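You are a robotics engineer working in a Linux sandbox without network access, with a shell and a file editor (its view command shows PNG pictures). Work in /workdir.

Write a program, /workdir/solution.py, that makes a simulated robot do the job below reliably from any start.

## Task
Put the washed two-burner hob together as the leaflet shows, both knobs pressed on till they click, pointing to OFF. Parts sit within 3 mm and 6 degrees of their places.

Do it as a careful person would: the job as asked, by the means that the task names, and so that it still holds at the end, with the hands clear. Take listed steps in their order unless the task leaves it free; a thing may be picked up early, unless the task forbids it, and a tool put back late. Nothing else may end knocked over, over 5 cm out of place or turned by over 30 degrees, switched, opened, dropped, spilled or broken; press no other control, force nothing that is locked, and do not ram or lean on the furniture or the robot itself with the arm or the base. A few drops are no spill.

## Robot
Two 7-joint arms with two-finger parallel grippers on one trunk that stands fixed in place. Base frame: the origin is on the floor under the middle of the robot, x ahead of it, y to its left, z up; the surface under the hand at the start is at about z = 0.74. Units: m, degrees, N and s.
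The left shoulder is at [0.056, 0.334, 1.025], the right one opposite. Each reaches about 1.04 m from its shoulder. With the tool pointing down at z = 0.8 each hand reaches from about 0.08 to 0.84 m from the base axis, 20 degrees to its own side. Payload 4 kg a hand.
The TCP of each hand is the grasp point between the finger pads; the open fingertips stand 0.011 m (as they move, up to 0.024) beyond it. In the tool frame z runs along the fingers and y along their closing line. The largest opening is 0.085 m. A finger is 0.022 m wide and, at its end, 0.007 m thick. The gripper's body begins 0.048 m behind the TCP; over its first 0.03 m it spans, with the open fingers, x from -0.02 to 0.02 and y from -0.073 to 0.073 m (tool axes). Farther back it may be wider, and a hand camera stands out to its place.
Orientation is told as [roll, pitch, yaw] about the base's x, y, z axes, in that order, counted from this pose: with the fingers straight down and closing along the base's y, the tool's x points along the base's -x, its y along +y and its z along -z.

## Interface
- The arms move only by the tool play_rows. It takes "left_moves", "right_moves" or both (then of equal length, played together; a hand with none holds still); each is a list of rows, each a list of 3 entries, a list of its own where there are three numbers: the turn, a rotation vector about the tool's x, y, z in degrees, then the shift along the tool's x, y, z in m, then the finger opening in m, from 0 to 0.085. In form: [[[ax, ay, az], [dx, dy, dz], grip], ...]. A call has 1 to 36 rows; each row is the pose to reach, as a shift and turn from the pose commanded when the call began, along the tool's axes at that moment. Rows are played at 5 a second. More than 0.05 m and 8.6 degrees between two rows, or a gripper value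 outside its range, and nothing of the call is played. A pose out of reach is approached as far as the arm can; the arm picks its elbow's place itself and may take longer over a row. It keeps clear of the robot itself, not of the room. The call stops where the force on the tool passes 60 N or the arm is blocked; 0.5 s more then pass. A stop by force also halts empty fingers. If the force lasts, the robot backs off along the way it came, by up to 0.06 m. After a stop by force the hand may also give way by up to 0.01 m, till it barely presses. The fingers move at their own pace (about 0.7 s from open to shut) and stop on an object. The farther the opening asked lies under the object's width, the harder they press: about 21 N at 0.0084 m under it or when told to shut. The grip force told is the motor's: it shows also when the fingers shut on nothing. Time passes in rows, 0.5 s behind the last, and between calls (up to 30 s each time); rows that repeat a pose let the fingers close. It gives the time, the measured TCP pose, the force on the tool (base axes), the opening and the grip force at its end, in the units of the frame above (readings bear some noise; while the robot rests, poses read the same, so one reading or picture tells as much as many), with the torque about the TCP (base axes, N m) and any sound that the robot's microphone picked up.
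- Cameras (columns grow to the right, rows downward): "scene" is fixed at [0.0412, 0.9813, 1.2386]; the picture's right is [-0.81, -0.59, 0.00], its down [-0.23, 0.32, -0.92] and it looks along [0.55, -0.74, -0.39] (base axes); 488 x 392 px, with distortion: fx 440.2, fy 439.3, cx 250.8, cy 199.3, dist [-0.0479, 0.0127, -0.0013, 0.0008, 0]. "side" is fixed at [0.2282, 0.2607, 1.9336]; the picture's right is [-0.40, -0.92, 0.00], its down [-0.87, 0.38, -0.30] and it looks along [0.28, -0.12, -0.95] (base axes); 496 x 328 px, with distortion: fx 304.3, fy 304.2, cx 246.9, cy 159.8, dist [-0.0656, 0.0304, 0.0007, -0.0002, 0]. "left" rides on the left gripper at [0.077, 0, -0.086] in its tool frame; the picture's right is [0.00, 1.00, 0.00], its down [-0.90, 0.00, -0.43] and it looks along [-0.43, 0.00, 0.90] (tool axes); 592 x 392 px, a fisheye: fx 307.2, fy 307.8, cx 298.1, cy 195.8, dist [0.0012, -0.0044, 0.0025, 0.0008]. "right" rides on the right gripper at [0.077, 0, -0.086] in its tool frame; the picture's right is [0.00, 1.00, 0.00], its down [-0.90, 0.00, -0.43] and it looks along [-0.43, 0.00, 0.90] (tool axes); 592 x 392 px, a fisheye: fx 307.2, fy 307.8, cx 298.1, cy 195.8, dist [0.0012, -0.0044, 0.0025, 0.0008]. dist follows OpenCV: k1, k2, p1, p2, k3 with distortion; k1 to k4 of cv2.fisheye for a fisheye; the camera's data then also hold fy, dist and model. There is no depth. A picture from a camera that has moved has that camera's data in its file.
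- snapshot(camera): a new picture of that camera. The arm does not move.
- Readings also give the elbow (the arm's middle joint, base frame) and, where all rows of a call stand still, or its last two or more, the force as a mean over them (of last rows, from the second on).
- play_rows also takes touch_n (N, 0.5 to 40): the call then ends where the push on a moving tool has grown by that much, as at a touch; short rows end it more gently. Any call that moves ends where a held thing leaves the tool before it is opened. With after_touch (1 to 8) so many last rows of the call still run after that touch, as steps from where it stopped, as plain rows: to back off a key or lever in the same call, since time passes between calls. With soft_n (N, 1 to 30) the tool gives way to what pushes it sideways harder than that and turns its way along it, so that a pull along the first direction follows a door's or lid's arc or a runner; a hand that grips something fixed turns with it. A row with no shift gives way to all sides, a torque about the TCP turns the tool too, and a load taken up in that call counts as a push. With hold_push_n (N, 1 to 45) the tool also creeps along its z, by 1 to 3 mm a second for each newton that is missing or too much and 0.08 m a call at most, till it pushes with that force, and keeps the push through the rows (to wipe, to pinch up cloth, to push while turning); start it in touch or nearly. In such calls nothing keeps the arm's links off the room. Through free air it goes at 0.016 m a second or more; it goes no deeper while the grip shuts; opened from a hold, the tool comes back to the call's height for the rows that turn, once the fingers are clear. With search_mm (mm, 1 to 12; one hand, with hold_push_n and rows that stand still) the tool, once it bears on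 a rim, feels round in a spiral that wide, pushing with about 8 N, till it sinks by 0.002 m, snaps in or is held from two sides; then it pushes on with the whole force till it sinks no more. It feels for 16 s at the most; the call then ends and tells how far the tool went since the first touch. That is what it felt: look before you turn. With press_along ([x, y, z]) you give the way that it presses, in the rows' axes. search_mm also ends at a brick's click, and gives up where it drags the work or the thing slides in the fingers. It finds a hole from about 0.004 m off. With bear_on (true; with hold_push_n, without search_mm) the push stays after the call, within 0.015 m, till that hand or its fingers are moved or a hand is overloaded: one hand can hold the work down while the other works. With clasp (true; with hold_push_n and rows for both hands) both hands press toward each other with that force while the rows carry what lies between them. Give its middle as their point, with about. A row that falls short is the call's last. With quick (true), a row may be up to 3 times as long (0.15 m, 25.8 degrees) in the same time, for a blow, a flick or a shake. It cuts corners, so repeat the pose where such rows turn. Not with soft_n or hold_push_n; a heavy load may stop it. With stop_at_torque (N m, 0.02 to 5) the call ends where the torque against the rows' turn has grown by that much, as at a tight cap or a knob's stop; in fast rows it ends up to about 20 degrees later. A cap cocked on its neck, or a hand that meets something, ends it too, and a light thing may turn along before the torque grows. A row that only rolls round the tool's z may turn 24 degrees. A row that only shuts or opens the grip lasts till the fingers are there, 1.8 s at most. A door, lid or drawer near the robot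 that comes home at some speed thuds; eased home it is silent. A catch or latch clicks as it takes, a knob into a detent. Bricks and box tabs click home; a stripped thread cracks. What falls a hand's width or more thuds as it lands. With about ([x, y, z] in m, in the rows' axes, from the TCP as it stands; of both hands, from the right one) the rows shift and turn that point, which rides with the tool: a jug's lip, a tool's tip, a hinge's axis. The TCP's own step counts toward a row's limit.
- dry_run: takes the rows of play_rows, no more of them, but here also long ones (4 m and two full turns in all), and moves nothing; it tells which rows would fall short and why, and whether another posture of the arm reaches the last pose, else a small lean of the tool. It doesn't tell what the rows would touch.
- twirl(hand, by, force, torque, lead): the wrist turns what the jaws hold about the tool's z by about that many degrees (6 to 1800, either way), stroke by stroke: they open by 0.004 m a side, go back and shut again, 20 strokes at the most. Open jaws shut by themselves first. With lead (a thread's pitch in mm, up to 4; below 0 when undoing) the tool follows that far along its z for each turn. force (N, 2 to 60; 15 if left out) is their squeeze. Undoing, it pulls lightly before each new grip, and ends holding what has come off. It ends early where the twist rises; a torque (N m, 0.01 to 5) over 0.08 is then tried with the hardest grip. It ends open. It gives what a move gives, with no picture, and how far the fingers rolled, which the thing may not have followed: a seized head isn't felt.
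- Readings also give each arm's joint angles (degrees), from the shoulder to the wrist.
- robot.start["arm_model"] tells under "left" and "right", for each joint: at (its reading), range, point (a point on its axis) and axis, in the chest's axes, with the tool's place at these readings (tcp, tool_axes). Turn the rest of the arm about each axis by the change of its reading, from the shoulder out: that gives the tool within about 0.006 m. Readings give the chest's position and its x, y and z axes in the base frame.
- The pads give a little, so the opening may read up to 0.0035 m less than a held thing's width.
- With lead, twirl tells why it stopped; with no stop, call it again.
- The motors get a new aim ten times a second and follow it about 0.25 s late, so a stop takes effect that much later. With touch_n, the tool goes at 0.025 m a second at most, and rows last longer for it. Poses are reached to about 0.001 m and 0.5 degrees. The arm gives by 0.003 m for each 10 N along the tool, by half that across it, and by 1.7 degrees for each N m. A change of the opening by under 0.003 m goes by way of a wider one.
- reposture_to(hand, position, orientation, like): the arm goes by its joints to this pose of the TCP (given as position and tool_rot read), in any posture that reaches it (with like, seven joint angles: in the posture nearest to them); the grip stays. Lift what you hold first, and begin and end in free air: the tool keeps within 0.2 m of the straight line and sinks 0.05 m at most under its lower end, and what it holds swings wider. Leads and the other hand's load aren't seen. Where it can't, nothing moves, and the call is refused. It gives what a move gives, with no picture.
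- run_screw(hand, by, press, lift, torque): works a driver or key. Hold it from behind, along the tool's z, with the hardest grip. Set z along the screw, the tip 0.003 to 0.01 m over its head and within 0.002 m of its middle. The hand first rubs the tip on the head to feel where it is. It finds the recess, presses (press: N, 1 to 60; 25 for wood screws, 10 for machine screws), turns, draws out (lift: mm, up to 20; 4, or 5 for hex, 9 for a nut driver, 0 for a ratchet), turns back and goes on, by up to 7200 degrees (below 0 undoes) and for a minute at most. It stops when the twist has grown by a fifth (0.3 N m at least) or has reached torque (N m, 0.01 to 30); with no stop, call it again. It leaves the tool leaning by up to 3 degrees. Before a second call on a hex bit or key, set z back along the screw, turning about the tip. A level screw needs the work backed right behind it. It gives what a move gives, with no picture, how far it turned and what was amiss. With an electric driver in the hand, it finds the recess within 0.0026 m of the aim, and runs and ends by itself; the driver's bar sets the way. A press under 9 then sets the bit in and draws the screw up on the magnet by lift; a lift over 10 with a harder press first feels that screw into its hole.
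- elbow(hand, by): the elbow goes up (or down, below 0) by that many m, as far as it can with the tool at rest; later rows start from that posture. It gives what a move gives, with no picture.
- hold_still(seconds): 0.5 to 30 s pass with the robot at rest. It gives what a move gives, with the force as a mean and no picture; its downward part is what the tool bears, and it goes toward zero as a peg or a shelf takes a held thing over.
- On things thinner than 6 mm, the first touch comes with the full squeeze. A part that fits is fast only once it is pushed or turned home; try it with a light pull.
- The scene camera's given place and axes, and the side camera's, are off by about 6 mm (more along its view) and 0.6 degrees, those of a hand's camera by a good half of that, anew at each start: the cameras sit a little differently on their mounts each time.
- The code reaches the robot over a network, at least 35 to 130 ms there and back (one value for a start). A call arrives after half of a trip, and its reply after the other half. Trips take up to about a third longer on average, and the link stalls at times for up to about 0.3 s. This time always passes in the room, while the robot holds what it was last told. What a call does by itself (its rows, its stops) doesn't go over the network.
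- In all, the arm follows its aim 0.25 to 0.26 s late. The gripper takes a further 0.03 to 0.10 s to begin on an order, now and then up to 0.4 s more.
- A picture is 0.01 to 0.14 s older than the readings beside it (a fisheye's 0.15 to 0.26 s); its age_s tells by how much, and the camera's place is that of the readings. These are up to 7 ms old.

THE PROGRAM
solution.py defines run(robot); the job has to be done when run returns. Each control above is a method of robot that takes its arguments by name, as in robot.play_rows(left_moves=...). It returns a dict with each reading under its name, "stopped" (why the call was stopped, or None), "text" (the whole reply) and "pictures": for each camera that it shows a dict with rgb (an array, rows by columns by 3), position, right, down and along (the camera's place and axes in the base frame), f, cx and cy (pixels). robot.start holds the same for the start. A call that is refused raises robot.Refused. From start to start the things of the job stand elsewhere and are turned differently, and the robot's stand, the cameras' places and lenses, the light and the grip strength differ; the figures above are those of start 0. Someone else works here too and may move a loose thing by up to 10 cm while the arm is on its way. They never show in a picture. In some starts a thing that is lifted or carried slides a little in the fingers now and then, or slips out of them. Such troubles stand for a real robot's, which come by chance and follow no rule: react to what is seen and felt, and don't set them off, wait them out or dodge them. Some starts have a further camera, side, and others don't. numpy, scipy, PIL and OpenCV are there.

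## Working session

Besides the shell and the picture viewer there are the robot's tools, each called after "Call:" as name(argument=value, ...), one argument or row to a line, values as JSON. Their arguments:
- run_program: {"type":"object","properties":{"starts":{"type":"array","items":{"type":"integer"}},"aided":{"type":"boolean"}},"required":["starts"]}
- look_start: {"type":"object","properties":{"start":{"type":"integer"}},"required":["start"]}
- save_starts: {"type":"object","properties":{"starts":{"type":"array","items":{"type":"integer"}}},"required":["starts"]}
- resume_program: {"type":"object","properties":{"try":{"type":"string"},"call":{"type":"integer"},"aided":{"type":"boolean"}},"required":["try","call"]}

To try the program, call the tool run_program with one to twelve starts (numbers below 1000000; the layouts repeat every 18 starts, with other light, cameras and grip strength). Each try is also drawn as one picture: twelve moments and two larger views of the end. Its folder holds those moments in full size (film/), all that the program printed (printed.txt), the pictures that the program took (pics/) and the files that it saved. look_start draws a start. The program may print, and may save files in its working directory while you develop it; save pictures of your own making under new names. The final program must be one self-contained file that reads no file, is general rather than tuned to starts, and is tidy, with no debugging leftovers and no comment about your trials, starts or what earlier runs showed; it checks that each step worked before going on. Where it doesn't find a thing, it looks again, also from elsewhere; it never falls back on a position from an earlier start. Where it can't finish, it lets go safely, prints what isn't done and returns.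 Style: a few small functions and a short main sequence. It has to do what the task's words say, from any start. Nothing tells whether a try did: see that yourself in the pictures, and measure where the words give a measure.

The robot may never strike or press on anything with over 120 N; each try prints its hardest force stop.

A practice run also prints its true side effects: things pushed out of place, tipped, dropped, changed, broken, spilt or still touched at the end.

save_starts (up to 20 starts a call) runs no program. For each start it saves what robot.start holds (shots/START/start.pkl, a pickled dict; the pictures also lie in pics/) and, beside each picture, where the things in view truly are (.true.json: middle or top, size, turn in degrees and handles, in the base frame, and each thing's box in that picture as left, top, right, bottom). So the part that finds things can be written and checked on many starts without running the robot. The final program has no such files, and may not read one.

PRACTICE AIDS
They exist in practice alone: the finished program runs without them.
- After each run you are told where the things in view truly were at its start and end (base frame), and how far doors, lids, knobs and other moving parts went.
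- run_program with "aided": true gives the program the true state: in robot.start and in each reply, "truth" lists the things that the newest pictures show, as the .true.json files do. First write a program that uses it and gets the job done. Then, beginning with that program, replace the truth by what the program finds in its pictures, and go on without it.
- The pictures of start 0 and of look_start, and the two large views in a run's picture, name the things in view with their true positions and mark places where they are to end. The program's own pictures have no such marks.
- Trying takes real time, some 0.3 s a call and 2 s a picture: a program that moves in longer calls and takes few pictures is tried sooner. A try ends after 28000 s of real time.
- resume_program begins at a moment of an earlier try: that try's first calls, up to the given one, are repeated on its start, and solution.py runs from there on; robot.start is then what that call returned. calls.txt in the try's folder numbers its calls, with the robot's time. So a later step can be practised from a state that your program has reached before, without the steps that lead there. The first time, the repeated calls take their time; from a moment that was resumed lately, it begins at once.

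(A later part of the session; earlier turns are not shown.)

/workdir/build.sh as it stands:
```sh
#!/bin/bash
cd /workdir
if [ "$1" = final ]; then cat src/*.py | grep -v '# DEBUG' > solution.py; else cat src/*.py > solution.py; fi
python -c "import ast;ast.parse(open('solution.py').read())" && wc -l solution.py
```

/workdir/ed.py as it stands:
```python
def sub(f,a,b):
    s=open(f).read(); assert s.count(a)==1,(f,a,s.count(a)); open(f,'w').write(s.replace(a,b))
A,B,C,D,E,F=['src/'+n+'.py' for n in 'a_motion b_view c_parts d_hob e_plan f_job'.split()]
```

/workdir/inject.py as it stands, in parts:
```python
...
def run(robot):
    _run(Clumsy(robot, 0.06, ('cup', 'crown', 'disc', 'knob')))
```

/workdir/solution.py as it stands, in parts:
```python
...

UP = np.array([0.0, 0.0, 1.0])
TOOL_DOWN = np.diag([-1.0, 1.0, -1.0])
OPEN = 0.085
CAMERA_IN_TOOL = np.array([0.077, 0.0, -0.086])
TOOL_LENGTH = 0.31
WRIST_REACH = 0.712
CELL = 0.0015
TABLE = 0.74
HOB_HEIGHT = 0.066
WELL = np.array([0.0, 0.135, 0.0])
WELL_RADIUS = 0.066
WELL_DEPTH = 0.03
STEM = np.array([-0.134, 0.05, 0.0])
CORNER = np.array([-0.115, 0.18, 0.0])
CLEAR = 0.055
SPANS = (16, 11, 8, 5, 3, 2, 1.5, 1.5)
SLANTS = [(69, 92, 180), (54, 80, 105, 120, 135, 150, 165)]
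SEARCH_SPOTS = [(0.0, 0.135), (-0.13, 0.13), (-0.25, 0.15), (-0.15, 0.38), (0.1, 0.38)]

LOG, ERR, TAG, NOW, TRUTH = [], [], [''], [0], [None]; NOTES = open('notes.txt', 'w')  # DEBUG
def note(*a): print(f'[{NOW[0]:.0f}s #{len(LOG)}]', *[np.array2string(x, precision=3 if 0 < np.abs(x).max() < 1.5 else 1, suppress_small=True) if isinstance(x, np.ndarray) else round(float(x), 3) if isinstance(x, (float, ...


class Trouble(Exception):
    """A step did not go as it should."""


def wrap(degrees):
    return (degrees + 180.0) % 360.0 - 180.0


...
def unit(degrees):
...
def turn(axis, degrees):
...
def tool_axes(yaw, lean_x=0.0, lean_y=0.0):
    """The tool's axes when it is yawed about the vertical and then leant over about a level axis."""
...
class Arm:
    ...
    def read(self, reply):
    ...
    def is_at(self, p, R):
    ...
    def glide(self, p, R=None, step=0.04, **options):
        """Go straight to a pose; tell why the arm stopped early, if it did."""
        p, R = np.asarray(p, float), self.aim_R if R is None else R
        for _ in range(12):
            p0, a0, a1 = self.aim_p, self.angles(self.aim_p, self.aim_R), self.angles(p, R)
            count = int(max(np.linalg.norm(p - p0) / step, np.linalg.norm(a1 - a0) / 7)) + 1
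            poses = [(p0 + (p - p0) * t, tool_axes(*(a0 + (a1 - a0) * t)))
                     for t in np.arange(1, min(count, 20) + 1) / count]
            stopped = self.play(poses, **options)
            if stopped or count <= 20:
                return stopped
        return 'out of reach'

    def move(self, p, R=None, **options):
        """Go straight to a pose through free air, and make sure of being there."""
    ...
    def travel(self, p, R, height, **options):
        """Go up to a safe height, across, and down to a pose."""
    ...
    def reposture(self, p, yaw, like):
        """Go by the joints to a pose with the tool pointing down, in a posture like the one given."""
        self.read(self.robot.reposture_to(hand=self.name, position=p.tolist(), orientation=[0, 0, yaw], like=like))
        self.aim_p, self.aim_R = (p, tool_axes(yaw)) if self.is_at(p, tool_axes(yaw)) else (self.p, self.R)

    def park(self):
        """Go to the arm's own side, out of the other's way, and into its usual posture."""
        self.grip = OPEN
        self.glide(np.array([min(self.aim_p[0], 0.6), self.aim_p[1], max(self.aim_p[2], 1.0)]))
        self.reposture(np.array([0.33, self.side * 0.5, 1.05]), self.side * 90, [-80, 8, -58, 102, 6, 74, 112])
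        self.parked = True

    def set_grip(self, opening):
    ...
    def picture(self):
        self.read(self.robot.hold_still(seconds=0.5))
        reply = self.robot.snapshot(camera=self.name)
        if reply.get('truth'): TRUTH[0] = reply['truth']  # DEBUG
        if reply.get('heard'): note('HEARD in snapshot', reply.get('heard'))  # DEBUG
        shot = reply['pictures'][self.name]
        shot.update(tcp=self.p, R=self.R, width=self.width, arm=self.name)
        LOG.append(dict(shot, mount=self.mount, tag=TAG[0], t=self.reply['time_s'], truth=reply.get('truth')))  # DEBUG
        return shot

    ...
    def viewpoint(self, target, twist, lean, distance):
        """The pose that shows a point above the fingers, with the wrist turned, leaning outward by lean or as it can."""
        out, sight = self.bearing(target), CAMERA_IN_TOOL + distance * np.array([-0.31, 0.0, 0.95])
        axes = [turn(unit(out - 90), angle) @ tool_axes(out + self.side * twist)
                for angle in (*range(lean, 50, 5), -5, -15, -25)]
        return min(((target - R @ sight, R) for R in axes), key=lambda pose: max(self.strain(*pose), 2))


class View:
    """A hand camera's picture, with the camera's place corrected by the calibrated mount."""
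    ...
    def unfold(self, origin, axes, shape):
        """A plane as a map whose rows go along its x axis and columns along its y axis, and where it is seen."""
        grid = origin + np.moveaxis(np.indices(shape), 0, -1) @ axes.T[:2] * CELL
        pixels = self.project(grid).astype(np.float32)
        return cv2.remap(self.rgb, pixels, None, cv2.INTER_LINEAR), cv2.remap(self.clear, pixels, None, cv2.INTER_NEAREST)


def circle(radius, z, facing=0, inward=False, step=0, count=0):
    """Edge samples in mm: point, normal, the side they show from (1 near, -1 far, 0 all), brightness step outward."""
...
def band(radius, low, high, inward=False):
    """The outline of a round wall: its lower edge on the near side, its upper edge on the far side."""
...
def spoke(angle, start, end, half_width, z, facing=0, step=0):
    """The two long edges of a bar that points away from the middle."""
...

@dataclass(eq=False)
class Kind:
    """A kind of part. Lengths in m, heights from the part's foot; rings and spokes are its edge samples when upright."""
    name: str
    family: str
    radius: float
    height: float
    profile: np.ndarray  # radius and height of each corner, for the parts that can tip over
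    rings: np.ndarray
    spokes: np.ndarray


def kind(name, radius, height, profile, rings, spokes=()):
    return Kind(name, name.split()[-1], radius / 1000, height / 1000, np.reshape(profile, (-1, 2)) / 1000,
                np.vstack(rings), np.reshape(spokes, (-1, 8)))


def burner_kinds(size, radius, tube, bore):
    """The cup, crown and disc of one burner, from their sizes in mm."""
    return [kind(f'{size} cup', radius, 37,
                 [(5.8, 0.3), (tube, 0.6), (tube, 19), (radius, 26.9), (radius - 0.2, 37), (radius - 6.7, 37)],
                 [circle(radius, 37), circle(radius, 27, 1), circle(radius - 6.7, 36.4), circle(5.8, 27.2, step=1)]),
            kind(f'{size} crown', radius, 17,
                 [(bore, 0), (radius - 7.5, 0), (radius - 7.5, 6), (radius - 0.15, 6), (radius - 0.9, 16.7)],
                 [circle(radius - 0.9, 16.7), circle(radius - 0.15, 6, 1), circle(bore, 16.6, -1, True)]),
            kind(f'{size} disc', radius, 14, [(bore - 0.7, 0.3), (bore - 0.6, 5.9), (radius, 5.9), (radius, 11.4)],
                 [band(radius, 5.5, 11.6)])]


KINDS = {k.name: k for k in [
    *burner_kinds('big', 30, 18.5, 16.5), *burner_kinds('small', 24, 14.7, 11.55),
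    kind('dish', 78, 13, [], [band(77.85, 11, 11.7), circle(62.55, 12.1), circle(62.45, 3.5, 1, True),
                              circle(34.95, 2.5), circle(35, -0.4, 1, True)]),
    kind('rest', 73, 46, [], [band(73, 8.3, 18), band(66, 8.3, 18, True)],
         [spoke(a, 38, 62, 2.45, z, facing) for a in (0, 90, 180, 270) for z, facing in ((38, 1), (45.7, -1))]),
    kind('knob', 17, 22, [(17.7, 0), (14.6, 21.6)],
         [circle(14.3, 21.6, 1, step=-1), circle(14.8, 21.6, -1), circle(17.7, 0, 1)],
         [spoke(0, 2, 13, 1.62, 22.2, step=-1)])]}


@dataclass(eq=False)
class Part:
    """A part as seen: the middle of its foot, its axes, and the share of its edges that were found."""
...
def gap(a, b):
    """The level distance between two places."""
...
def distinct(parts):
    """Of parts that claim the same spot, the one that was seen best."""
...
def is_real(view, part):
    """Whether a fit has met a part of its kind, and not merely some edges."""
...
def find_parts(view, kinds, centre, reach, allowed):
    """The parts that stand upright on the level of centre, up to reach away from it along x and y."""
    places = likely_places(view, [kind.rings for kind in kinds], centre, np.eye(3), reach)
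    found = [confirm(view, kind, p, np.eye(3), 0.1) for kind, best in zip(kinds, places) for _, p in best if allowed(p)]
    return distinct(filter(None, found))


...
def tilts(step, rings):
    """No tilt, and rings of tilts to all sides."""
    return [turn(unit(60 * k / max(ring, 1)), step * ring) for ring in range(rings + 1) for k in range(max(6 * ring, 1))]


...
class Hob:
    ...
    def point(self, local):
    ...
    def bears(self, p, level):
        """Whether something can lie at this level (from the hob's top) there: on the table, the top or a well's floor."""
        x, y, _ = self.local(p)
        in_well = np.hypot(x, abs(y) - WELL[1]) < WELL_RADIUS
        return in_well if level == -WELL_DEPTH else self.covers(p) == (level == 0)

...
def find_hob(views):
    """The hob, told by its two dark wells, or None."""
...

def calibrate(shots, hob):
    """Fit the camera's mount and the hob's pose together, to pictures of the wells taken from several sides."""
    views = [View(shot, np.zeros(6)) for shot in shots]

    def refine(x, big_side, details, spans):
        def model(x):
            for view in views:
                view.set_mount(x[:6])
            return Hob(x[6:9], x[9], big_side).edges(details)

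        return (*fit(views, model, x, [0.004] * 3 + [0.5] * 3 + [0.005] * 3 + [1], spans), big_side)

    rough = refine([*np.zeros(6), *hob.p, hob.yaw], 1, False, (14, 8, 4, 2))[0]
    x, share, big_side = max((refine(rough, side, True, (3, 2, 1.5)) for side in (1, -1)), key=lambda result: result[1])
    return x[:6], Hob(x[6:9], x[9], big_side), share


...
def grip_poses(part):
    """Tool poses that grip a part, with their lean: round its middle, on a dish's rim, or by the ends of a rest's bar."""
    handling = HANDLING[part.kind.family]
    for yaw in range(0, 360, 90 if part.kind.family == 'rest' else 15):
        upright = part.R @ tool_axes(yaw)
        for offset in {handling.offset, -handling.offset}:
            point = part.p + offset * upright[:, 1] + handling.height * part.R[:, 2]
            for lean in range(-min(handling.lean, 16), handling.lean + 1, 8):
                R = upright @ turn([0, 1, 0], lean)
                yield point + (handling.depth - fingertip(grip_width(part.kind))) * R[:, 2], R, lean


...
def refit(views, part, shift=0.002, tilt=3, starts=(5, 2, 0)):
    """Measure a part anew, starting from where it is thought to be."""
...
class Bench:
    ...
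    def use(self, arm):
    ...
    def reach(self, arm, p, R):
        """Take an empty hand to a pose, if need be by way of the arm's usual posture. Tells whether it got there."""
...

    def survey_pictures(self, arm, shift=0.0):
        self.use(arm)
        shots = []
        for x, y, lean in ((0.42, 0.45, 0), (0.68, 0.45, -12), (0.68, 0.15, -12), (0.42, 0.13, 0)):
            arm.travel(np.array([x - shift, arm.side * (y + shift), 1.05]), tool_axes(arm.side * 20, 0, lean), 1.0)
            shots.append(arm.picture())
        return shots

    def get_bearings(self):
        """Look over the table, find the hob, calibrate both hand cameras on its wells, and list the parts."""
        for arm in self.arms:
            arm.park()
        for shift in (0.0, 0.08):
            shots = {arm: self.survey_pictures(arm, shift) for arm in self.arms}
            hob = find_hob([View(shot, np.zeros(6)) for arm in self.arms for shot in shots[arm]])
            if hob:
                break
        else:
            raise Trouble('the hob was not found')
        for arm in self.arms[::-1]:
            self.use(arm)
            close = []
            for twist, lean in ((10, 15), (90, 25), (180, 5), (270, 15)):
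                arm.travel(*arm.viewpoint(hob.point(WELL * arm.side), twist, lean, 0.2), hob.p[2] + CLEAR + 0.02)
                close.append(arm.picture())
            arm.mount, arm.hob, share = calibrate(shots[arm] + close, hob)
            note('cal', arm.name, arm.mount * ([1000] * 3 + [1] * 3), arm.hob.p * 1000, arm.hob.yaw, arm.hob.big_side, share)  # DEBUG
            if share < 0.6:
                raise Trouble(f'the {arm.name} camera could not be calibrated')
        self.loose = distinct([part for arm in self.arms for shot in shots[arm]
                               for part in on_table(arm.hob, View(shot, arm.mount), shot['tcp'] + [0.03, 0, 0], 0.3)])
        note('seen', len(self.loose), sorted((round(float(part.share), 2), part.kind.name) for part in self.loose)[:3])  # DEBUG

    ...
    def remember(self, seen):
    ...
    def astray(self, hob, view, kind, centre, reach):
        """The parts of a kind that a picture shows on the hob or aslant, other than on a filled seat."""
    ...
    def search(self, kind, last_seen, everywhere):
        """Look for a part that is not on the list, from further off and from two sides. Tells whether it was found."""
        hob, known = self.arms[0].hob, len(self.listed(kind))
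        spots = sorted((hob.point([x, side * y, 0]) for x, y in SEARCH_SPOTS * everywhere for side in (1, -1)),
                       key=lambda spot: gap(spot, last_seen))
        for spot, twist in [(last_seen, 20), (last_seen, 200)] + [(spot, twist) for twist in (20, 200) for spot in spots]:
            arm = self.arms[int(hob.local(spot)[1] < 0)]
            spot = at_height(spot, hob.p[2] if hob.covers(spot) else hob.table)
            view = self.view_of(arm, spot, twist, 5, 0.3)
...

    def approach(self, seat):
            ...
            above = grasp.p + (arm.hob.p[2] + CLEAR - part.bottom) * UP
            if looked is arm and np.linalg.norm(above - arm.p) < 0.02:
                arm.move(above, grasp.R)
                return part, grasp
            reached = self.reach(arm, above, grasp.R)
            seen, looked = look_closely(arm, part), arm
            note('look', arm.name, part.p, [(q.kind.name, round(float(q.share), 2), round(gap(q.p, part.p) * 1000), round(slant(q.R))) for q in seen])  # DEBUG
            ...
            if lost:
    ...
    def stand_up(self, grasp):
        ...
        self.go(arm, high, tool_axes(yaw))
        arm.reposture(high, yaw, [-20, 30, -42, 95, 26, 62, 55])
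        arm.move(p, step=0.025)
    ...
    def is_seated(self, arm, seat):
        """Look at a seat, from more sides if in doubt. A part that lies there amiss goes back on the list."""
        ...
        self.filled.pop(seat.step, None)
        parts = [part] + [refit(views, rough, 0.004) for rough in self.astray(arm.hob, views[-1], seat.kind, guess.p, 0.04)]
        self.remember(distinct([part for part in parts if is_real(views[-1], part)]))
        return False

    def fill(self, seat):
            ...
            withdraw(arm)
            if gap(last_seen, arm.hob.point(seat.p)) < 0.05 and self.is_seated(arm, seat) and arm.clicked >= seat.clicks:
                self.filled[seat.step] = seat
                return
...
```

```bash
cd /workdir && cat runs/007_start0/printed.txt | tail -3 | cut -c1-400; cat > e3.py <<'EOF'
exec(open('ed.py').read())
sub(A,'''        self.reposture(np.array([0.33, self.side * 0.5, 1.05]), self.side * 90, [-80, 8, -58, 102, 6, 74, 112])
        self.parked = True
''','''        self.reposture(PARKING * [1, self.side, 1], self.side * 90, USUAL_JOINTS)
        self.parked = True
''')
sub(A,'''        self.read(self.robot.reposture_to(hand=self.name, position=p.tolist(), orientation=[0, 0, yaw], like=like))
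        self.aim_p, self.aim_R = (p, tool_axes(yaw)) if self.is_at(p, tool_axes(yaw)) else (self.p, self.R)
''','''        try:
            self.read(self.robot.reposture_to(hand=self.name, position=p.tolist(), orientation=[0, 0, yaw], like=like))
        except self.robot.Refused:
            note('REFUSED', __import__('sys').exc_info()[1])  # DEBUG
            self.glide(p, tool_axes(yaw))
        self.aim_p, self.aim_R = (p, tool_axes(yaw)) if self.is_at(p, tool_axes(yaw)) else (self.p, self.R)
''')
sub(A,"WRIST_REACH = 0.712\n","""WRIST_REACH = 0.712
PARKING = np.array([0.33, 0.5, 1.05])
USUAL_JOINTS = [-80, 8, -58, 102, 6, 74, 112]
SWING_JOINTS = [-20, 30, -42, 95, 26, 62, 55]
""")
sub(F,"[-20, 30, -42, 95, 26, 62, 55]","SWING_JOINTS")
s=open(F).read()
a=s.index("    def survey_pictures"); b=s.index("        self.loose = distinct([part for arm in self.arms for shot")
s=s[:a]+'''    def pictures_from(self, arm, poses, height):
        """One picture from each pose, or from as near to it as the arm gets."""
        self.use(arm)
        for p, R in poses:
            with suppress(Trouble):
                arm.travel(p, R, height)
            yield arm.picture()

    def survey(self, arm, shift):
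        """Pictures of the arm's half of the table."""
        poses = [(np.array([x - shift, arm.side * (y + shift), 1.05]), tool_axes(arm.side * 20, 0, lean))
                 for x, y, lean in ((0.42, 0.45, 0), (0.68, 0.45, -12), (0.68, 0.15, -12), (0.42, 0.13, 0))]
        return list(self.pictures_from(arm, poses, 1.0))

    def calibrate(self, arm, shots, hob):
        """Look at a well from four sides to learn how the camera sits and where the hob is. Tells whether it worked."""
        poses = [arm.viewpoint(hob.point(WELL * arm.side), twist, lean, 0.2)
                 for twist, lean in ((10, 15), (90, 25), (180, 5), (270, 15))]
        arm.mount, arm.hob, share = fit_mount([*shots, *self.pictures_from(arm, poses, hob.p[2] + CLEAR + 0.02)], hob)
        note('cal', arm.name, arm.mount * ([1000] * 3 + [1] * 3), arm.hob.p * 1000, arm.hob.yaw, arm.hob.big_side, share)  # DEBUG
        return share > 0.6

    def get_bearings(self):
        """Look over the table, find the hob, calibrate both hand cameras on its wells, and list the parts."""
        for arm in self.arms:
            arm.park()
        for shift in (0.0, 0.08):
            shots = {arm: self.survey(arm, shift) for arm in self.arms}
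            hob = find_hob([View(shot, np.zeros(6)) for arm in self.arms for shot in shots[arm]])
            if hob and all(self.calibrate(arm, shots[arm], hob) for arm in self.arms[::-1]):
                break
        else:
            raise Trouble('the hob was not found')
'''+s[b:]
open(F,'w').write(s)
sub(D,"def calibrate(shots, hob):","def fit_mount(shots, hob):")
sub(F,'''            if looked is arm and np.linalg.norm(above - arm.p) < 0.02:
                arm.move(above, grasp.R)
                return part, grasp
            reached = self.reach(arm, above, grasp.R)
''','''            fresh = looked is arm and np.linalg.norm(above - arm.p) < 0.02
            reached = self.reach(arm, above, grasp.R)
            if fresh and reached:
                return part, grasp
''')
sub(A,"shot.update(tcp=self.p, R=self.R, width=self.width, arm=self.name)","shot.update(tcp=self.p, R=self.R, width=self.width)\n        shot.update(arm=self.name)  # DEBUG")
EOF
python e3.py && ./build.sh final && awk 'length>120{print FILENAME": "FNR": "length}' solution.py
```

```text
Refused: row 1 steps farther than a row can; nothing moved
1187 solution.py
solution.py: 210: 121
solution.py: 269: 122
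solution.py: 353: 121
solution.py: 591: 121
solution.py: 618: 122
solution.py: 730: 122
solution.py: 1041: 122
solution.py: 1118: 124
solution.py: 1140: 121
```

```bash
cd /workdir && cat > e4.py <<'EOF'
exec(open('ed.py').read())
s=open(A).read()
a=s.index("UP = np.array"); b=s.index("LOG, ERR, TAG")
s=s[:a]+'''UP = np.array([0.0, 0.0, 1.0])

# The robot. Lengths in m and angles in degrees, here and below.
TOOL_DOWN = np.diag([-1.0, 1.0, -1.0])
OPEN = 0.085
CAMERA_IN_TOOL = np.array([0.077, 0.0, -0.086])
TOOL_LENGTH = 0.31                                  # from the wrist to the TCP
WRIST_REACH = 0.712                                 # from the shoulder
PARKING = np.array([0.33, 0.5, 1.05])               # of the left hand; the right one opposite
USUAL_JOINTS = [-80, 8, -58, 102, 6, 74, 112]
SWING_JOINTS = [-20, 30, -42, 95, 26, 62, 55]       # a posture from which the hand can lean far over

# The hob. Places are in its own frame and on its left side.
TABLE = 0.74
HOB_HEIGHT = 0.066
WELL = np.array([0.0, 0.135, 0.0])
WELL_RADIUS = 0.066
WELL_DEPTH = 0.03
STEM = np.array([-0.134, 0.05, 0.0])
CORNER = np.array([-0.115, 0.18, 0.0])              # a free spot on the top
CLEAR = 0.055                                       # how high over the top a part is carried

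# Looking.
CELL = 0.0015                                       # the grid on which parts are looked for
SPANS = (16, 11, 8, 5, 3, 2, 1.5, 1.5)              # how far off an edge is sought, in pixels, round by round
SLANTS = [(69, 92, 180), (54, 80, 105, 120, 135, 150, 165)]     # how a tipped part may lie: freely, or leaning
SEARCH_SPOTS = [(0.0, 0.135), (-0.13, 0.13), (-0.25, 0.15), (-0.15, 0.38), (0.1, 0.38)]

'''+s[b:]
s='''"""Put a two-burner hob together as its leaflet shows: cups, dishes, crowns, discs, pot rests, and the knobs at OFF.

The hand cameras find the hob and its parts by fitting their outlines to the edges in the pictures. Each part is
measured again in the fingers, lowered into its seat by touch, and looked at there. A part that has been moved or has
slipped is searched for, stood up again if it has tipped over, and taken anew.
"""
'''+s
s=s.replace("np.linalg.norm(a1 - a0) / 7)","np.linalg.norm(a1 - a0) / 6.5)")
s=s.replace('''class Trouble(Exception):
    """A step did not go as it should."""


def wrap''','''class Trouble(Exception):
    """A step did not go as it should."""


# ---- Poses and motion ----

def wrap''')
s=s.replace("The pose that shows a point above the fingers, with the wrist turned, leaning outward by lean or as it can.","The pose that shows a point ahead of the fingers, with the wrist twisted and leaning out as it can.")
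open(A,'w').write(s)
def head(f,title):
    s=open(f).read(); assert s.startswith('\n\n'); open(f,'w').write('\n\n# ---- %s ----\n\n'%title+s[2:])
head(B,'Pictures and edges'); head(C,'The parts'); head(D,'The hob'); head(E,'Planning a grasp'); head(F,'The job')
sub(B,"        return cv2.remap(self.rgb, pixels, None, cv2.INTER_LINEAR), cv2.remap(self.clear, pixels, None, cv2.INTER_NEAREST)",
"        colours = cv2.remap(self.rgb, pixels, None, cv2.INTER_LINEAR)\n        return colours, cv2.remap(self.clear, pixels, None, cv2.INTER_NEAREST)")
sub(C,"A kind of part. Lengths in m, heights from the part's foot; rings and spokes are its edge samples when upright.","A kind of part. Heights count from its foot; rings and spokes are its edge samples when it is upright.")
sub(C,'''def kind(name, radius, height, profile, rings, spokes=()):
''','''def make_kind(name, radius, height, profile, rings, spokes=()):
    """A kind of part from its sizes in mm."""
''')
s=open(C).read()
a=s.index("    return [kind(f'{size} cup'"); b=s.index("@dataclass(eq=False)\nclass Part")
s=s[:a]+'''    return [
        make_kind(f'{size} cup', radius, 37,
                  [(5.8, 0.3), (tube, 0.6), (tube, 19), (radius, 26.9), (radius - 0.2, 37), (radius - 6.7, 37)],
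                  [circle(radius, 37), circle(radius, 27, 1), circle(radius - 6.7, 36.4), circle(5.8, 27.2, step=1)]),
        make_kind(f'{size} crown', radius, 17,
                  [(bore, 0), (radius - 7.5, 0), (radius - 7.5, 6), (radius - 0.15, 6), (radius - 0.9, 16.7)],
                  [circle(radius - 0.9, 16.7), circle(radius - 0.15, 6, 1), circle(bore, 16.6, -1, True)]),
        make_kind(f'{size} disc', radius, 14, [(bore - 0.7, 0.3), (bore - 0.6, 5.9), (radius, 5.9), (radius, 11.4)],
                  [band(radius, 5.5, 11.6)])]


KINDS = {kind.name: kind for kind in [
    *burner_kinds('big', 30, 18.5, 16.5), *burner_kinds('small', 24, 14.7, 11.55),
    make_kind('dish', 78, 13, [], [band(77.85, 11, 11.7), circle(62.55, 12.1), circle(62.45, 3.5, 1, True),
                                   circle(34.95, 2.5), circle(35, -0.4, 1, True)]),
    make_kind('rest', 73, 46, [], [band(73, 8.3, 18), band(66, 8.3, 18, True)],
              [spoke(a, 38, 62, 2.45, z, facing) for a in (0, 90, 180, 270) for z, facing in ((38, 1), (45.7, -1))]),
    make_kind('knob', 17, 22, [(17.7, 0), (14.6, 21.6)],
              [circle(14.3, 21.6, 1, step=-1), circle(14.8, 21.6, -1), circle(17.7, 0, 1)],
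              [spoke(0, 2, 13, 1.62, 22.2, step=-1)])]}


'''+s[b:]
open(C,'w').write(s)
sub(D,"Whether something can lie at this level (from the hob's top) there: on the table, the top or a well's floor.","Whether there is ground at a place and a level from the top: the table, a well's floor, or the top.")
sub(D,"    x, share, big_side = max((refine(rough, side, True, (3, 2, 1.5)) for side in (1, -1)), key=lambda result: result[1])","    fits = [refine(rough, side, True, (3, 2, 1.5)) for side in (1, -1)]\n    x, share, big_side = max(fits, key=lambda result: result[1])")
sub(E,"Tool poses that grip a part, with their lean: round its middle, on a dish's rim, or by the ends of a rest's bar.","Tool poses that grip a part, with their lean: round its middle, on a dish's rim, or endwise on a rest's bar.")
sub(F,"        for spot, twist in [(last_seen, 20), (last_seen, 200)] + [(spot, twist) for twist in (20, 200) for spot in spots]:","        for twist, spot in [*product((20, 200), [last_seen]), *product((20, 200), spots)]:")
sub(F,'''        parts = [part] + [refit(views, rough, 0.004) for rough in self.astray(arm.hob, views[-1], seat.kind, guess.p, 0.04)]
        self.remember(distinct([part for part in parts if is_real(views[-1], part)]))
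''','''        amiss = [refit(views, rough, 0.004) for rough in self.astray(arm.hob, views[-1], seat.kind, guess.p, 0.04)]
        self.remember(distinct([found for found in (part, *amiss) if is_real(views[-1], found)]))
''')
sub(F,'''            if gap(last_seen, arm.hob.point(seat.p)) < 0.05 and self.is_seated(arm, seat) and arm.clicked >= seat.clicks:
''','''            arrived = gap(last_seen, arm.hob.point(seat.p)) < 0.05
            if arrived and self.is_seated(arm, seat) and (arm.clicked or not seat.clicks):
''')
EOF
python e4.py && ./build.sh final && awk 'length>120{print FILENAME": "FNR": "length}' solution.py; sed -n 1,60p solution.py; sed -n '/^# ---- The job/,$p' solution.py | sed -n '/    def fill/,$p'
```

```text
1216 solution.py
solution.py: 612: 121
"""Put a two-burner hob together as its leaflet shows: cups, dishes, crowns, discs, pot rests, and the knobs at OFF.

The hand cameras find the hob and its parts by fitting their outlines to the edges in the pictures. Each part is
measured again in the fingers, lowered into its seat by touch, and looked at there. A part that has been moved or has
slipped is searched for, stood up again if it has tipped over, and taken anew.
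"""
from contextlib import suppress
from dataclasses import dataclass
from itertools import product

import cv2
import numpy as np
from scipy.ndimage import gaussian_filter1d, map_coordinates, maximum_filter
from scipy.optimize import least_squares
from scipy.spatial.transform import Rotation

UP = np.array([0.0, 0.0, 1.0])

# The robot. Lengths in m and angles in degrees, here and below.
TOOL_DOWN = np.diag([-1.0, 1.0, -1.0])
OPEN = 0.085
CAMERA_IN_TOOL = np.array([0.077, 0.0, -0.086])
TOOL_LENGTH = 0.31                                  # from the wrist to the TCP
WRIST_REACH = 0.712                                 # from the shoulder
PARKING = np.array([0.33, 0.5, 1.05])               # of the left hand; the right one opposite
USUAL_JOINTS = [-80, 8, -58, 102, 6, 74, 112]
SWING_JOINTS = [-20, 30, -42, 95, 26, 62, 55]       # a posture from which the hand can lean far over

# The hob. Places are in its own frame and on its left side.
TABLE = 0.74
HOB_HEIGHT = 0.066
WELL = np.array([0.0, 0.135, 0.0])
WELL_RADIUS = 0.066
WELL_DEPTH = 0.03
STEM = np.array([-0.134, 0.05, 0.0])
CORNER = np.array([-0.115, 0.18, 0.0])              # a free spot on the top
CLEAR = 0.055                                       # how high over the top a part is carried

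# Looking.
CELL = 0.0015                                       # the grid on which parts are looked for
SPANS = (16, 11, 8, 5, 3, 2, 1.5, 1.5)              # how far off an edge is sought, in pixels, round by round
SLANTS = [(69, 92, 180), (54, 80, 105, 120, 135, 150, 165)]     # how a tipped part may lie: freely, or leaning
SEARCH_SPOTS = [(0.0, 0.135), (-0.13, 0.13), (-0.25, 0.15), (-0.15, 0.38), (0.1, 0.38)]



class Trouble(Exception):
    """A step did not go as it should."""


# ---- Poses and motion ----

def wrap(degrees):
    return (degrees + 180.0) % 360.0 - 180.0


def heading(v):
    return np.degrees(np.arctan2(v[1], v[0]))


    def fill(self, seat):
        """Get a part onto a seat, and try again when something goes wrong."""
        for _ in range(8):
            part, grasp = self.approach(seat)
            arm, known = grasp.arm, len(self.loose)
            arm.clicked = False
            try:
                pick(part, grasp)
                if part.tipped:
                    self.stand_up(grasp)
                else:
                    self.place(grasp, seat)
            except (Trouble, arm.robot.Refused):
                self.failed.append(grasp)
                if arm.holds():
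                    self.put_back(grasp)
            last_seen = arm.load().p if arm.grip == 0 else part.p
            withdraw(arm)
            arrived = gap(last_seen, arm.hob.point(seat.p)) < 0.05
            if arrived and self.is_seated(arm, seat) and (arm.clicked or not seat.clicks):
                self.filled[seat.step] = seat
                return
            if len(self.loose) == known:
                self.search(seat.kind, last_seen, False)
        raise Trouble(f'the {seat.name} could not be seated')

    def inspect(self):
        """Look at the topmost parts once more; a seat whose part has shifted counts as open again."""
        for seat in sorted(self.filled.values(), key=lambda seat: seat.side):
            if seat.kind.family in ('disc', 'rest', 'knob'):
                arm = self.arms[seat.side < 0]
                self.reach(arm, *arm.viewpoint(arm.hob.point(seat.p), 110, 10, 0.22))
                self.is_seated(arm, seat)

    def to_do(self):
        return [step for step in STEPS if step not in self.filled]

    def stand_back(self):
        """Set down whatever is held right where the hand is, and take both hands away."""
        for arm in self.arms:
            try:
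                if arm.holds():
                    arm.glide(at_height(arm.aim_p, arm.hob.table), step=0.005, touch_n=6)
                    withdraw(arm)
                if not arm.parked:
                    arm.park()
            except arm.robot.Refused as refusal:
                print(f'The {arm.name} arm stays where it is: {refusal}')




def run(robot):
    bench = Bench(robot)
    try:
        bench.get_bearings()
        for _ in range(3):
            for step in bench.to_do():
                bench.fill(Seat(bench.arms[0].hob, *step))
            bench.inspect()
            if not bench.to_do():
                break
    except (Trouble, robot.Refused) as trouble:
        print('Stopped:', trouble)
    bench.stand_back()
    if bench.to_do():
        print('Not done:', ', '.join(f'{side} {family}' for family, side in bench.to_do()))
```

```bash
cd /workdir && cat > build.sh <<'EOF'
#!/bin/bash
cd /workdir
if [ "$1" = final ]; then
  cat src/*.py | grep -v '# DEBUG' | python -c "import re,sys; sys.stdout.write(re.sub(r'\n{4,}', '\n\n\n', sys.stdin.read()))" > solution.py
else cat src/*.py > solution.py; fi
python -c "import ast;ast.parse(open('solution.py').read())" && wc -l solution.py
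EOF
python - <<'EOF'
exec(open('ed.py').read())
sub(C,"    return [turn(unit(60 * k / max(ring, 1)), step * ring) for ring in range(rings + 1) for k in range(max(6 * ring, 1))]","    return [np.eye(3)] + [turn(unit(60 * k / n), step * n) for n in range(1, rings + 1) for k in range(6 * n)]")
EOF
./build.sh final && awk 'length>120{print FILENAME": "FNR": "length}' solution.py
python - <<'EOF'
import ast,re
s=open('/workdir/solution.py').read(); t=ast.parse(s)
names=[n.name for n in ast.walk(t) if isinstance(n,(ast.FunctionDef,ast.ClassDef))]+[x.id for n in t.body if isinstance(n,ast.Assign) for x in n.targets]
print('unused',[n for n in names if len(re.findall(r'\b'+n+r'\b',s))<2])
print(sorted([(n.end_lineno-n.lineno+1,n.name) for n in ast.walk(t) if isinstance(n,ast.FunctionDef)])[-6:])
EOF
./build.sh && sed "s/0.06, ('cup', 'crown', 'disc', 'knob')/0.05, ('cup', 'dish', 'crown', 'disc', 'rest', 'knob')/" inject.py >> solution.py; tail -2 solution.py
```

```text
1213 solution.py
unused ['run']
[(21, 'fit'), (21, 'looks_like'), (22, 'plan_grasp'), (23, 'insert'), (25, 'fill'), (26, 'approach')]
1261 solution.py
def run(robot):
    _run(Clumsy(robot, 0.05, ('cup', 'dish', 'crown', 'disc', 'rest', 'knob')))
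```

Call:
run_program(
  starts=[13,14,12,4,17,16],
  aided=true,
)

```text
start 13: the program ran to its end; ended at 1212 s after 497 calls; force stops 0; side effects: hob2 crown big on the floor; picture: runs/032_start13/film.png
truly, at the start (base frame, m): big burner cup middle [0.419, 0.383, 0.758], turned 105.0 degrees; spill dish middle [0.496, 0.664, 0.746], turned 79.0 degrees; big flame crown middle [0.418, 0.047, 0.748], turned -85.0 degrees; big burner disc middle [0.388, 0.521, 0.747], turned -12.0 degrees; pot rest middle [0.725, 0.56, 0.763], turned 9.0 degrees; small burner cup middle [0.407, -0.099, 0.758], turned -6.0 degrees; spill dish middle [0.638, -0.198, 0.746], turned -76.0 degrees; small flame crown middle [0.425, 0.303, 0.748], turned 3.0 degrees; small burner disc middle [0.445, -0.213, 0.747], turned -156.0 degrees; pot rest middle [0.854, -0.24, 0.763], turned 150.0 degrees; control knob middle [0.415, 0.202, 0.751], turned -85.0 degrees; control knob middle [0.399, 0.119, 0.751], turned -84.0 degrees; two-burner hob middle [0.621, 0.173, 0.779], turned -90.0 degrees
truly, at the end (base frame, m): big burner cup middle [0.641, 0.308, 0.794], turned 96.0 degrees; spill dish middle [0.64, 0.308, 0.802], turned 34.0 degrees; big flame crown middle [0.454, 1.783, 0.03], turned 102.0 degrees; big burner disc middle [0.388, 0.521, 0.747], turned -12.0 degrees; pot rest middle [0.725, 0.56, 0.763], turned 9.0 degrees; small burner cup middle [0.642, 0.038, 0.794], turned -61.0 degrees; spill dish middle [0.64, 0.037, 0.802], turned -72.0 degrees; small flame crown middle [0.425, 0.303, 0.748], turned 3.0 degrees; small burner disc middle [0.445, -0.213, 0.747], turned -156.0 degrees; pot rest middle [0.854, -0.24, 0.763], turned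 150.0 degrees; control knob middle [0.415, 0.202, 0.751], turned -85.0 degrees; control knob middle [0.399, 0.134, 0.751], turned -83.0 degrees
Stopped: no big crown was found
Not done: left crown, right crown, left disc, right disc, left rest, right rest, left knob, right knob

start 14: the program ran to its end; ended at 1384 s after 877 calls; force stops 0; side effects: none; picture: runs/032_start14/film.png
truly, at the start (base frame, m): big burner cup middle [0.416, 0.233, 0.758], turned -78.0 degrees; spill dish middle [0.644, 0.414, 0.746], turned 169.0 degrees; big flame crown middle [0.397, -0.096, 0.748], turned -66.0 degrees; big burner disc middle [0.391, 0.403, 0.747], turned -75.0 degrees; pot rest middle [0.895, 0.413, 0.763], turned -11.0 degrees; small burner cup middle [0.54, -0.286, 0.758], turned 155.0 degrees; spill dish middle [0.553, -0.423, 0.746], turned 175.0 degrees; small flame crown middle [0.413, 0.139, 0.748], turned -100.0 degrees; small burner disc middle [0.407, -0.367, 0.747], turned 125.0 degrees; pot rest middle [0.788, -0.444, 0.763], turned 24.0 degrees; control knob middle [0.437, 0.026, 0.751], turned -91.0 degrees; control knob middle [0.363, -0.01, 0.751], turned 131.0 degrees; two-burner hob middle [0.621, 0.023, 0.779], turned -90.0 degrees
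truly, at the end (base frame, m): big burner cup middle [0.642, 0.158, 0.794], turned -86.0 degrees; spill dish middle [0.641, 0.158, 0.802], turned 132.0 degrees; big flame crown middle [0.642, 0.157, 0.815], turned -45.0 degrees; big burner disc middle [0.641, 0.158, 0.826], turned -109.0 degrees; pot rest middle [0.64, 0.158, 0.824], turned 0.0 degrees; small burner cup middle [0.642, -0.112, 0.794], turned -34.0 degrees; spill dish middle [0.642, -0.111, 0.802], turned -168.0 degrees; small flame crown middle [0.642, -0.113, 0.815], turned -131.0 degrees; small burner disc middle [0.642, -0.112, 0.826], turned -125.0 degrees; pot rest middle [0.641, -0.112, 0.824], turned 90.0 degrees; control knob middle [0.508, 0.072, 0.819], turned -91.0 degrees; control knob middle [0.508, -0.028, 0.819], turned -90.0 degrees

start 12: the program ran to its end; ended at 897 s after 559 calls; force stops 0; side effects: none; picture: runs/032_start12/film.png
truly, at the start (base frame, m): big burner cup middle [0.427, 0.233, 0.758], turned -92.0 degrees; spill dish middle [0.521, 0.494, 0.746], turned 21.0 degrees; big flame crown middle [0.401, -0.102, 0.748], turned -88.0 degrees; big burner disc middle [0.464, 0.329, 0.747], turned 62.0 degrees; pot rest middle [0.744, 0.399, 0.763], turned -111.0 degrees; small burner cup middle [0.386, -0.186, 0.758], turned 10.0 degrees; spill dish middle [0.547, -0.358, 0.746], turned -125.0 degrees; small flame crown middle [0.392, 0.153, 0.748], turned -170.0 degrees; small burner disc middle [0.396, -0.326, 0.747], turned 92.0 degrees; pot rest middle [0.801, -0.358, 0.763], turned 51.0 degrees; control knob middle [0.403, 0.049, 0.751], turned -89.0 degrees; control knob middle [0.393, -0.018, 0.751], turned 53.0 degrees;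 two-burner hob middle [0.621, 0.022, 0.779], turned -90.0 degrees
truly, at the end (base frame, m): spill dish middle [0.643, 0.158, 0.802], turned -33.0 degrees; big burner disc middle [0.641, 0.157, 0.826], turned 47.0 degrees; pot rest middle [0.744, 0.399, 0.763], turned -111.0 degrees; small burner cup middle [0.642, -0.113, 0.794], turned 14.0 degrees; spill dish middle [0.641, -0.112, 0.802], turned -86.0 degrees; small flame crown middle [0.642, -0.113, 0.815], turned 166.0 degrees; small burner disc middle [0.486, -0.375, 0.747], turned -12.0 degrees; pot rest middle [0.801, -0.358, 0.763], turned 51.0 degrees; control knob middle [0.403, 0.049, 0.751], turned -89.0 degrees; control knob middle [0.393, -0.018, 0.751], turned 53.0 degrees
Stopped: the small disc could not be pinned down
Not done: right disc, left rest, right rest, left knob, right knob

start 4: the program ran to its end; ended at 480 s after 224 calls; force stops 0; side effects: none; picture: runs/032_start4/film.png
truly, at the start (base frame, m): big burner cup middle [0.354, 0.185, 0.758], turned -162.0 degrees; spill dish middle [0.509, 0.355, 0.746], turned -98.0 degrees; big flame crown middle [0.366, -0.171, 0.748], turned -87.0 degrees; big burner disc middle [0.359, 0.369, 0.747], turned -84.0 degrees; pot rest middle [0.729, 0.41, 0.763], turned -129.0 degrees; small burner cup middle [0.343, -0.29, 0.758], turned 1.0 degrees; spill dish middle [0.501, -0.411, 0.746], turned -88.0 degrees; small flame crown middle [0.355, 0.101, 0.748], turned -102.0 degrees; small burner disc middle [0.369, -0.435, 0.747], turned 41.0 degrees; pot rest middle [0.77, -0.444, 0.763], turned 84.0 degrees; control knob middle [0.347, 0.027, 0.751], turned 50.0 degrees; control knob middle [0.377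, -0.036, 0.751], turned -57.0 degrees; two-burner hob middle [0.571, -0.027, 0.779], turned -90.0 degrees
truly, at the end (base frame, m): big burner cup middle [0.591, 0.107, 0.794], turned -162.0 degrees; spill dish middle [0.509, 0.355, 0.746], turned -98.0 degrees; big flame crown middle [0.366, -0.171, 0.748], turned -87.0 degrees; big burner disc middle [0.359, 0.369, 0.747], turned -84.0 degrees; pot rest middle [0.729, 0.41, 0.763], turned -129.0 degrees; small burner cup middle [0.552, -0.162, 0.796], turned 140.0 degrees; spill dish middle [0.501, -0.411, 0.746], turned -88.0 degrees; small flame crown middle [0.355, 0.101, 0.748], turned -102.0 degrees; small burner disc middle [0.369, -0.435, 0.747], turned 41.0 degrees; pot rest middle [0.77, -0.444, 0.763], turned 84.0 degrees; control knob middle [0.347, 0.027, 0.751], turned 50.0 degrees; control knob middle [0.377, -0.036, 0.751], turned -57.0 degrees
Stopped: the small cup could not be pinned down
Not done: right cup, left dish, right dish, left crown, right crown, left disc, right disc, left rest, right rest, left knob, right knob

start 17: the program ran to its end; ended at 1227 s after 818 calls; force stops 0; side effects: none; picture: runs/032_start17/film.png
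truly, at the start (base frame, m): big burner cup middle [0.397, 0.312, 0.758], turned -95.0 degrees; spill dish middle [0.592, 0.453, 0.746], turned 22.0 degrees; big flame crown middle [0.416, -0.028, 0.748], turned -111.0 degrees; big burner disc middle [0.422, 0.41, 0.747], turned -28.0 degrees; pot rest middle [0.813, 0.479, 0.763], turned -146.0 degrees; small burner cup middle [0.391, -0.115, 0.758], turned -87.0 degrees; spill dish middle [0.519, -0.405, 0.746], turned 17.0 degrees; small flame crown middle [0.417, 0.192, 0.748], turned -156.0 degrees; small burner disc middle [0.45, -0.265, 0.747], turned -90.0 degrees; pot rest middle [0.811, -0.313, 0.763], turned 5.0 degrees; control knob middle [0.395, 0.11, 0.751], turned 84.0 degrees; control knob middle [0.434, 0.051, 0.751], turned -66.0 degrees; two-burner hob middle [0.621, 0.072, 0.779], turned -90.0 degrees
truly, at the end (base frame, m): big burner cup middle [0.641, 0.208, 0.794], turned -103.0 degrees; spill dish middle [0.641, 0.207, 0.802], turned 4.0 degrees; big flame crown middle [0.641, 0.207, 0.815], turned -76.0 degrees; big burner disc middle [0.641, 0.207, 0.826], turned -57.0 degrees; pot rest middle [0.641, 0.207, 0.824], turned -180.0 degrees; small burner cup middle [0.641, -0.063, 0.794], turned -103.0 degrees; spill dish middle [0.642, -0.062, 0.802], turned 33.0 degrees; small flame crown middle [0.641, -0.062, 0.815], turned 169.0 degrees; small burner disc middle [0.641, -0.062, 0.826], turned -75.0 degrees; pot rest middle [0.641, -0.062, 0.824], turned -1.0 degrees; control knob middle [0.507, 0.023, 0.819], turned -90.0 degrees; control knob middle [0.507, 0.123, 0.819], turned -90.0 degrees

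start 16: the program ran to its end; ended at 2376 s after 1308 calls; force stops 0; side effects: hob2 knob big on the floor; picture: runs/032_start16/film.png
truly, at the start (base frame, m): big burner cup middle [0.349, 0.303, 0.758], turned -83.0 degrees; spill dish middle [0.534, 0.474, 0.746], turned -73.0 degrees; big flame crown middle [0.373, -0.007, 0.748], turned -90.0 degrees; big burner disc middle [0.339, 0.419, 0.747], turned 137.0 degrees; pot rest middle [0.784, 0.486, 0.763], turned -17.0 degrees; small burner cup middle [0.35, -0.185, 0.758], turned -71.0 degrees; spill dish middle [0.515, -0.376, 0.746], turned -139.0 degrees; small flame crown middle [0.343, 0.193, 0.748], turned 50.0 degrees; small burner disc middle [0.346, -0.266, 0.747], turned 65.0 degrees; pot rest middle [0.811, -0.323, 0.763], turned 98.0 degrees; control knob middle [0.36, 0.096, 0.751], turned 15.0 degrees; control knob middle [0.372, -0.115, 0.751], turned 66.0 degrees; two-burner hob middle [0.571, 0.072, 0.779], turned -90.0 degrees
truly, at the end (base frame, m): big burner cup middle [0.591, 0.207, 0.794], turned -85.0 degrees; spill dish middle [0.591, 0.208, 0.802], turned -101.0 degrees; big flame crown middle [0.591, 0.207, 0.815], turned -59.0 degrees; big burner disc middle [0.591, 0.207, 0.826], turned -158.0 degrees; pot rest middle [0.59, 0.208, 0.824], turned 0.0 degrees; small burner cup middle [0.591, -0.062, 0.794], turned -74.0 degrees; spill dish middle [0.591, -0.063, 0.802], turned -108.0 degrees; small flame crown middle [0.591, -0.063, 0.815], turned 20.0 degrees; small burner disc middle [0.59, -0.063, 0.826], turned 80.0 degrees; pot rest middle [0.591, -0.063, 0.824], turned 90.0 degrees; control knob middle [0.17, 0.616, 0.016], turned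 -132.0 degrees; control knob middle [0.457, 0.122, 0.819], turned -90.0 degrees
Stopped: the knob could not be pinned down
Not done: right knob
```

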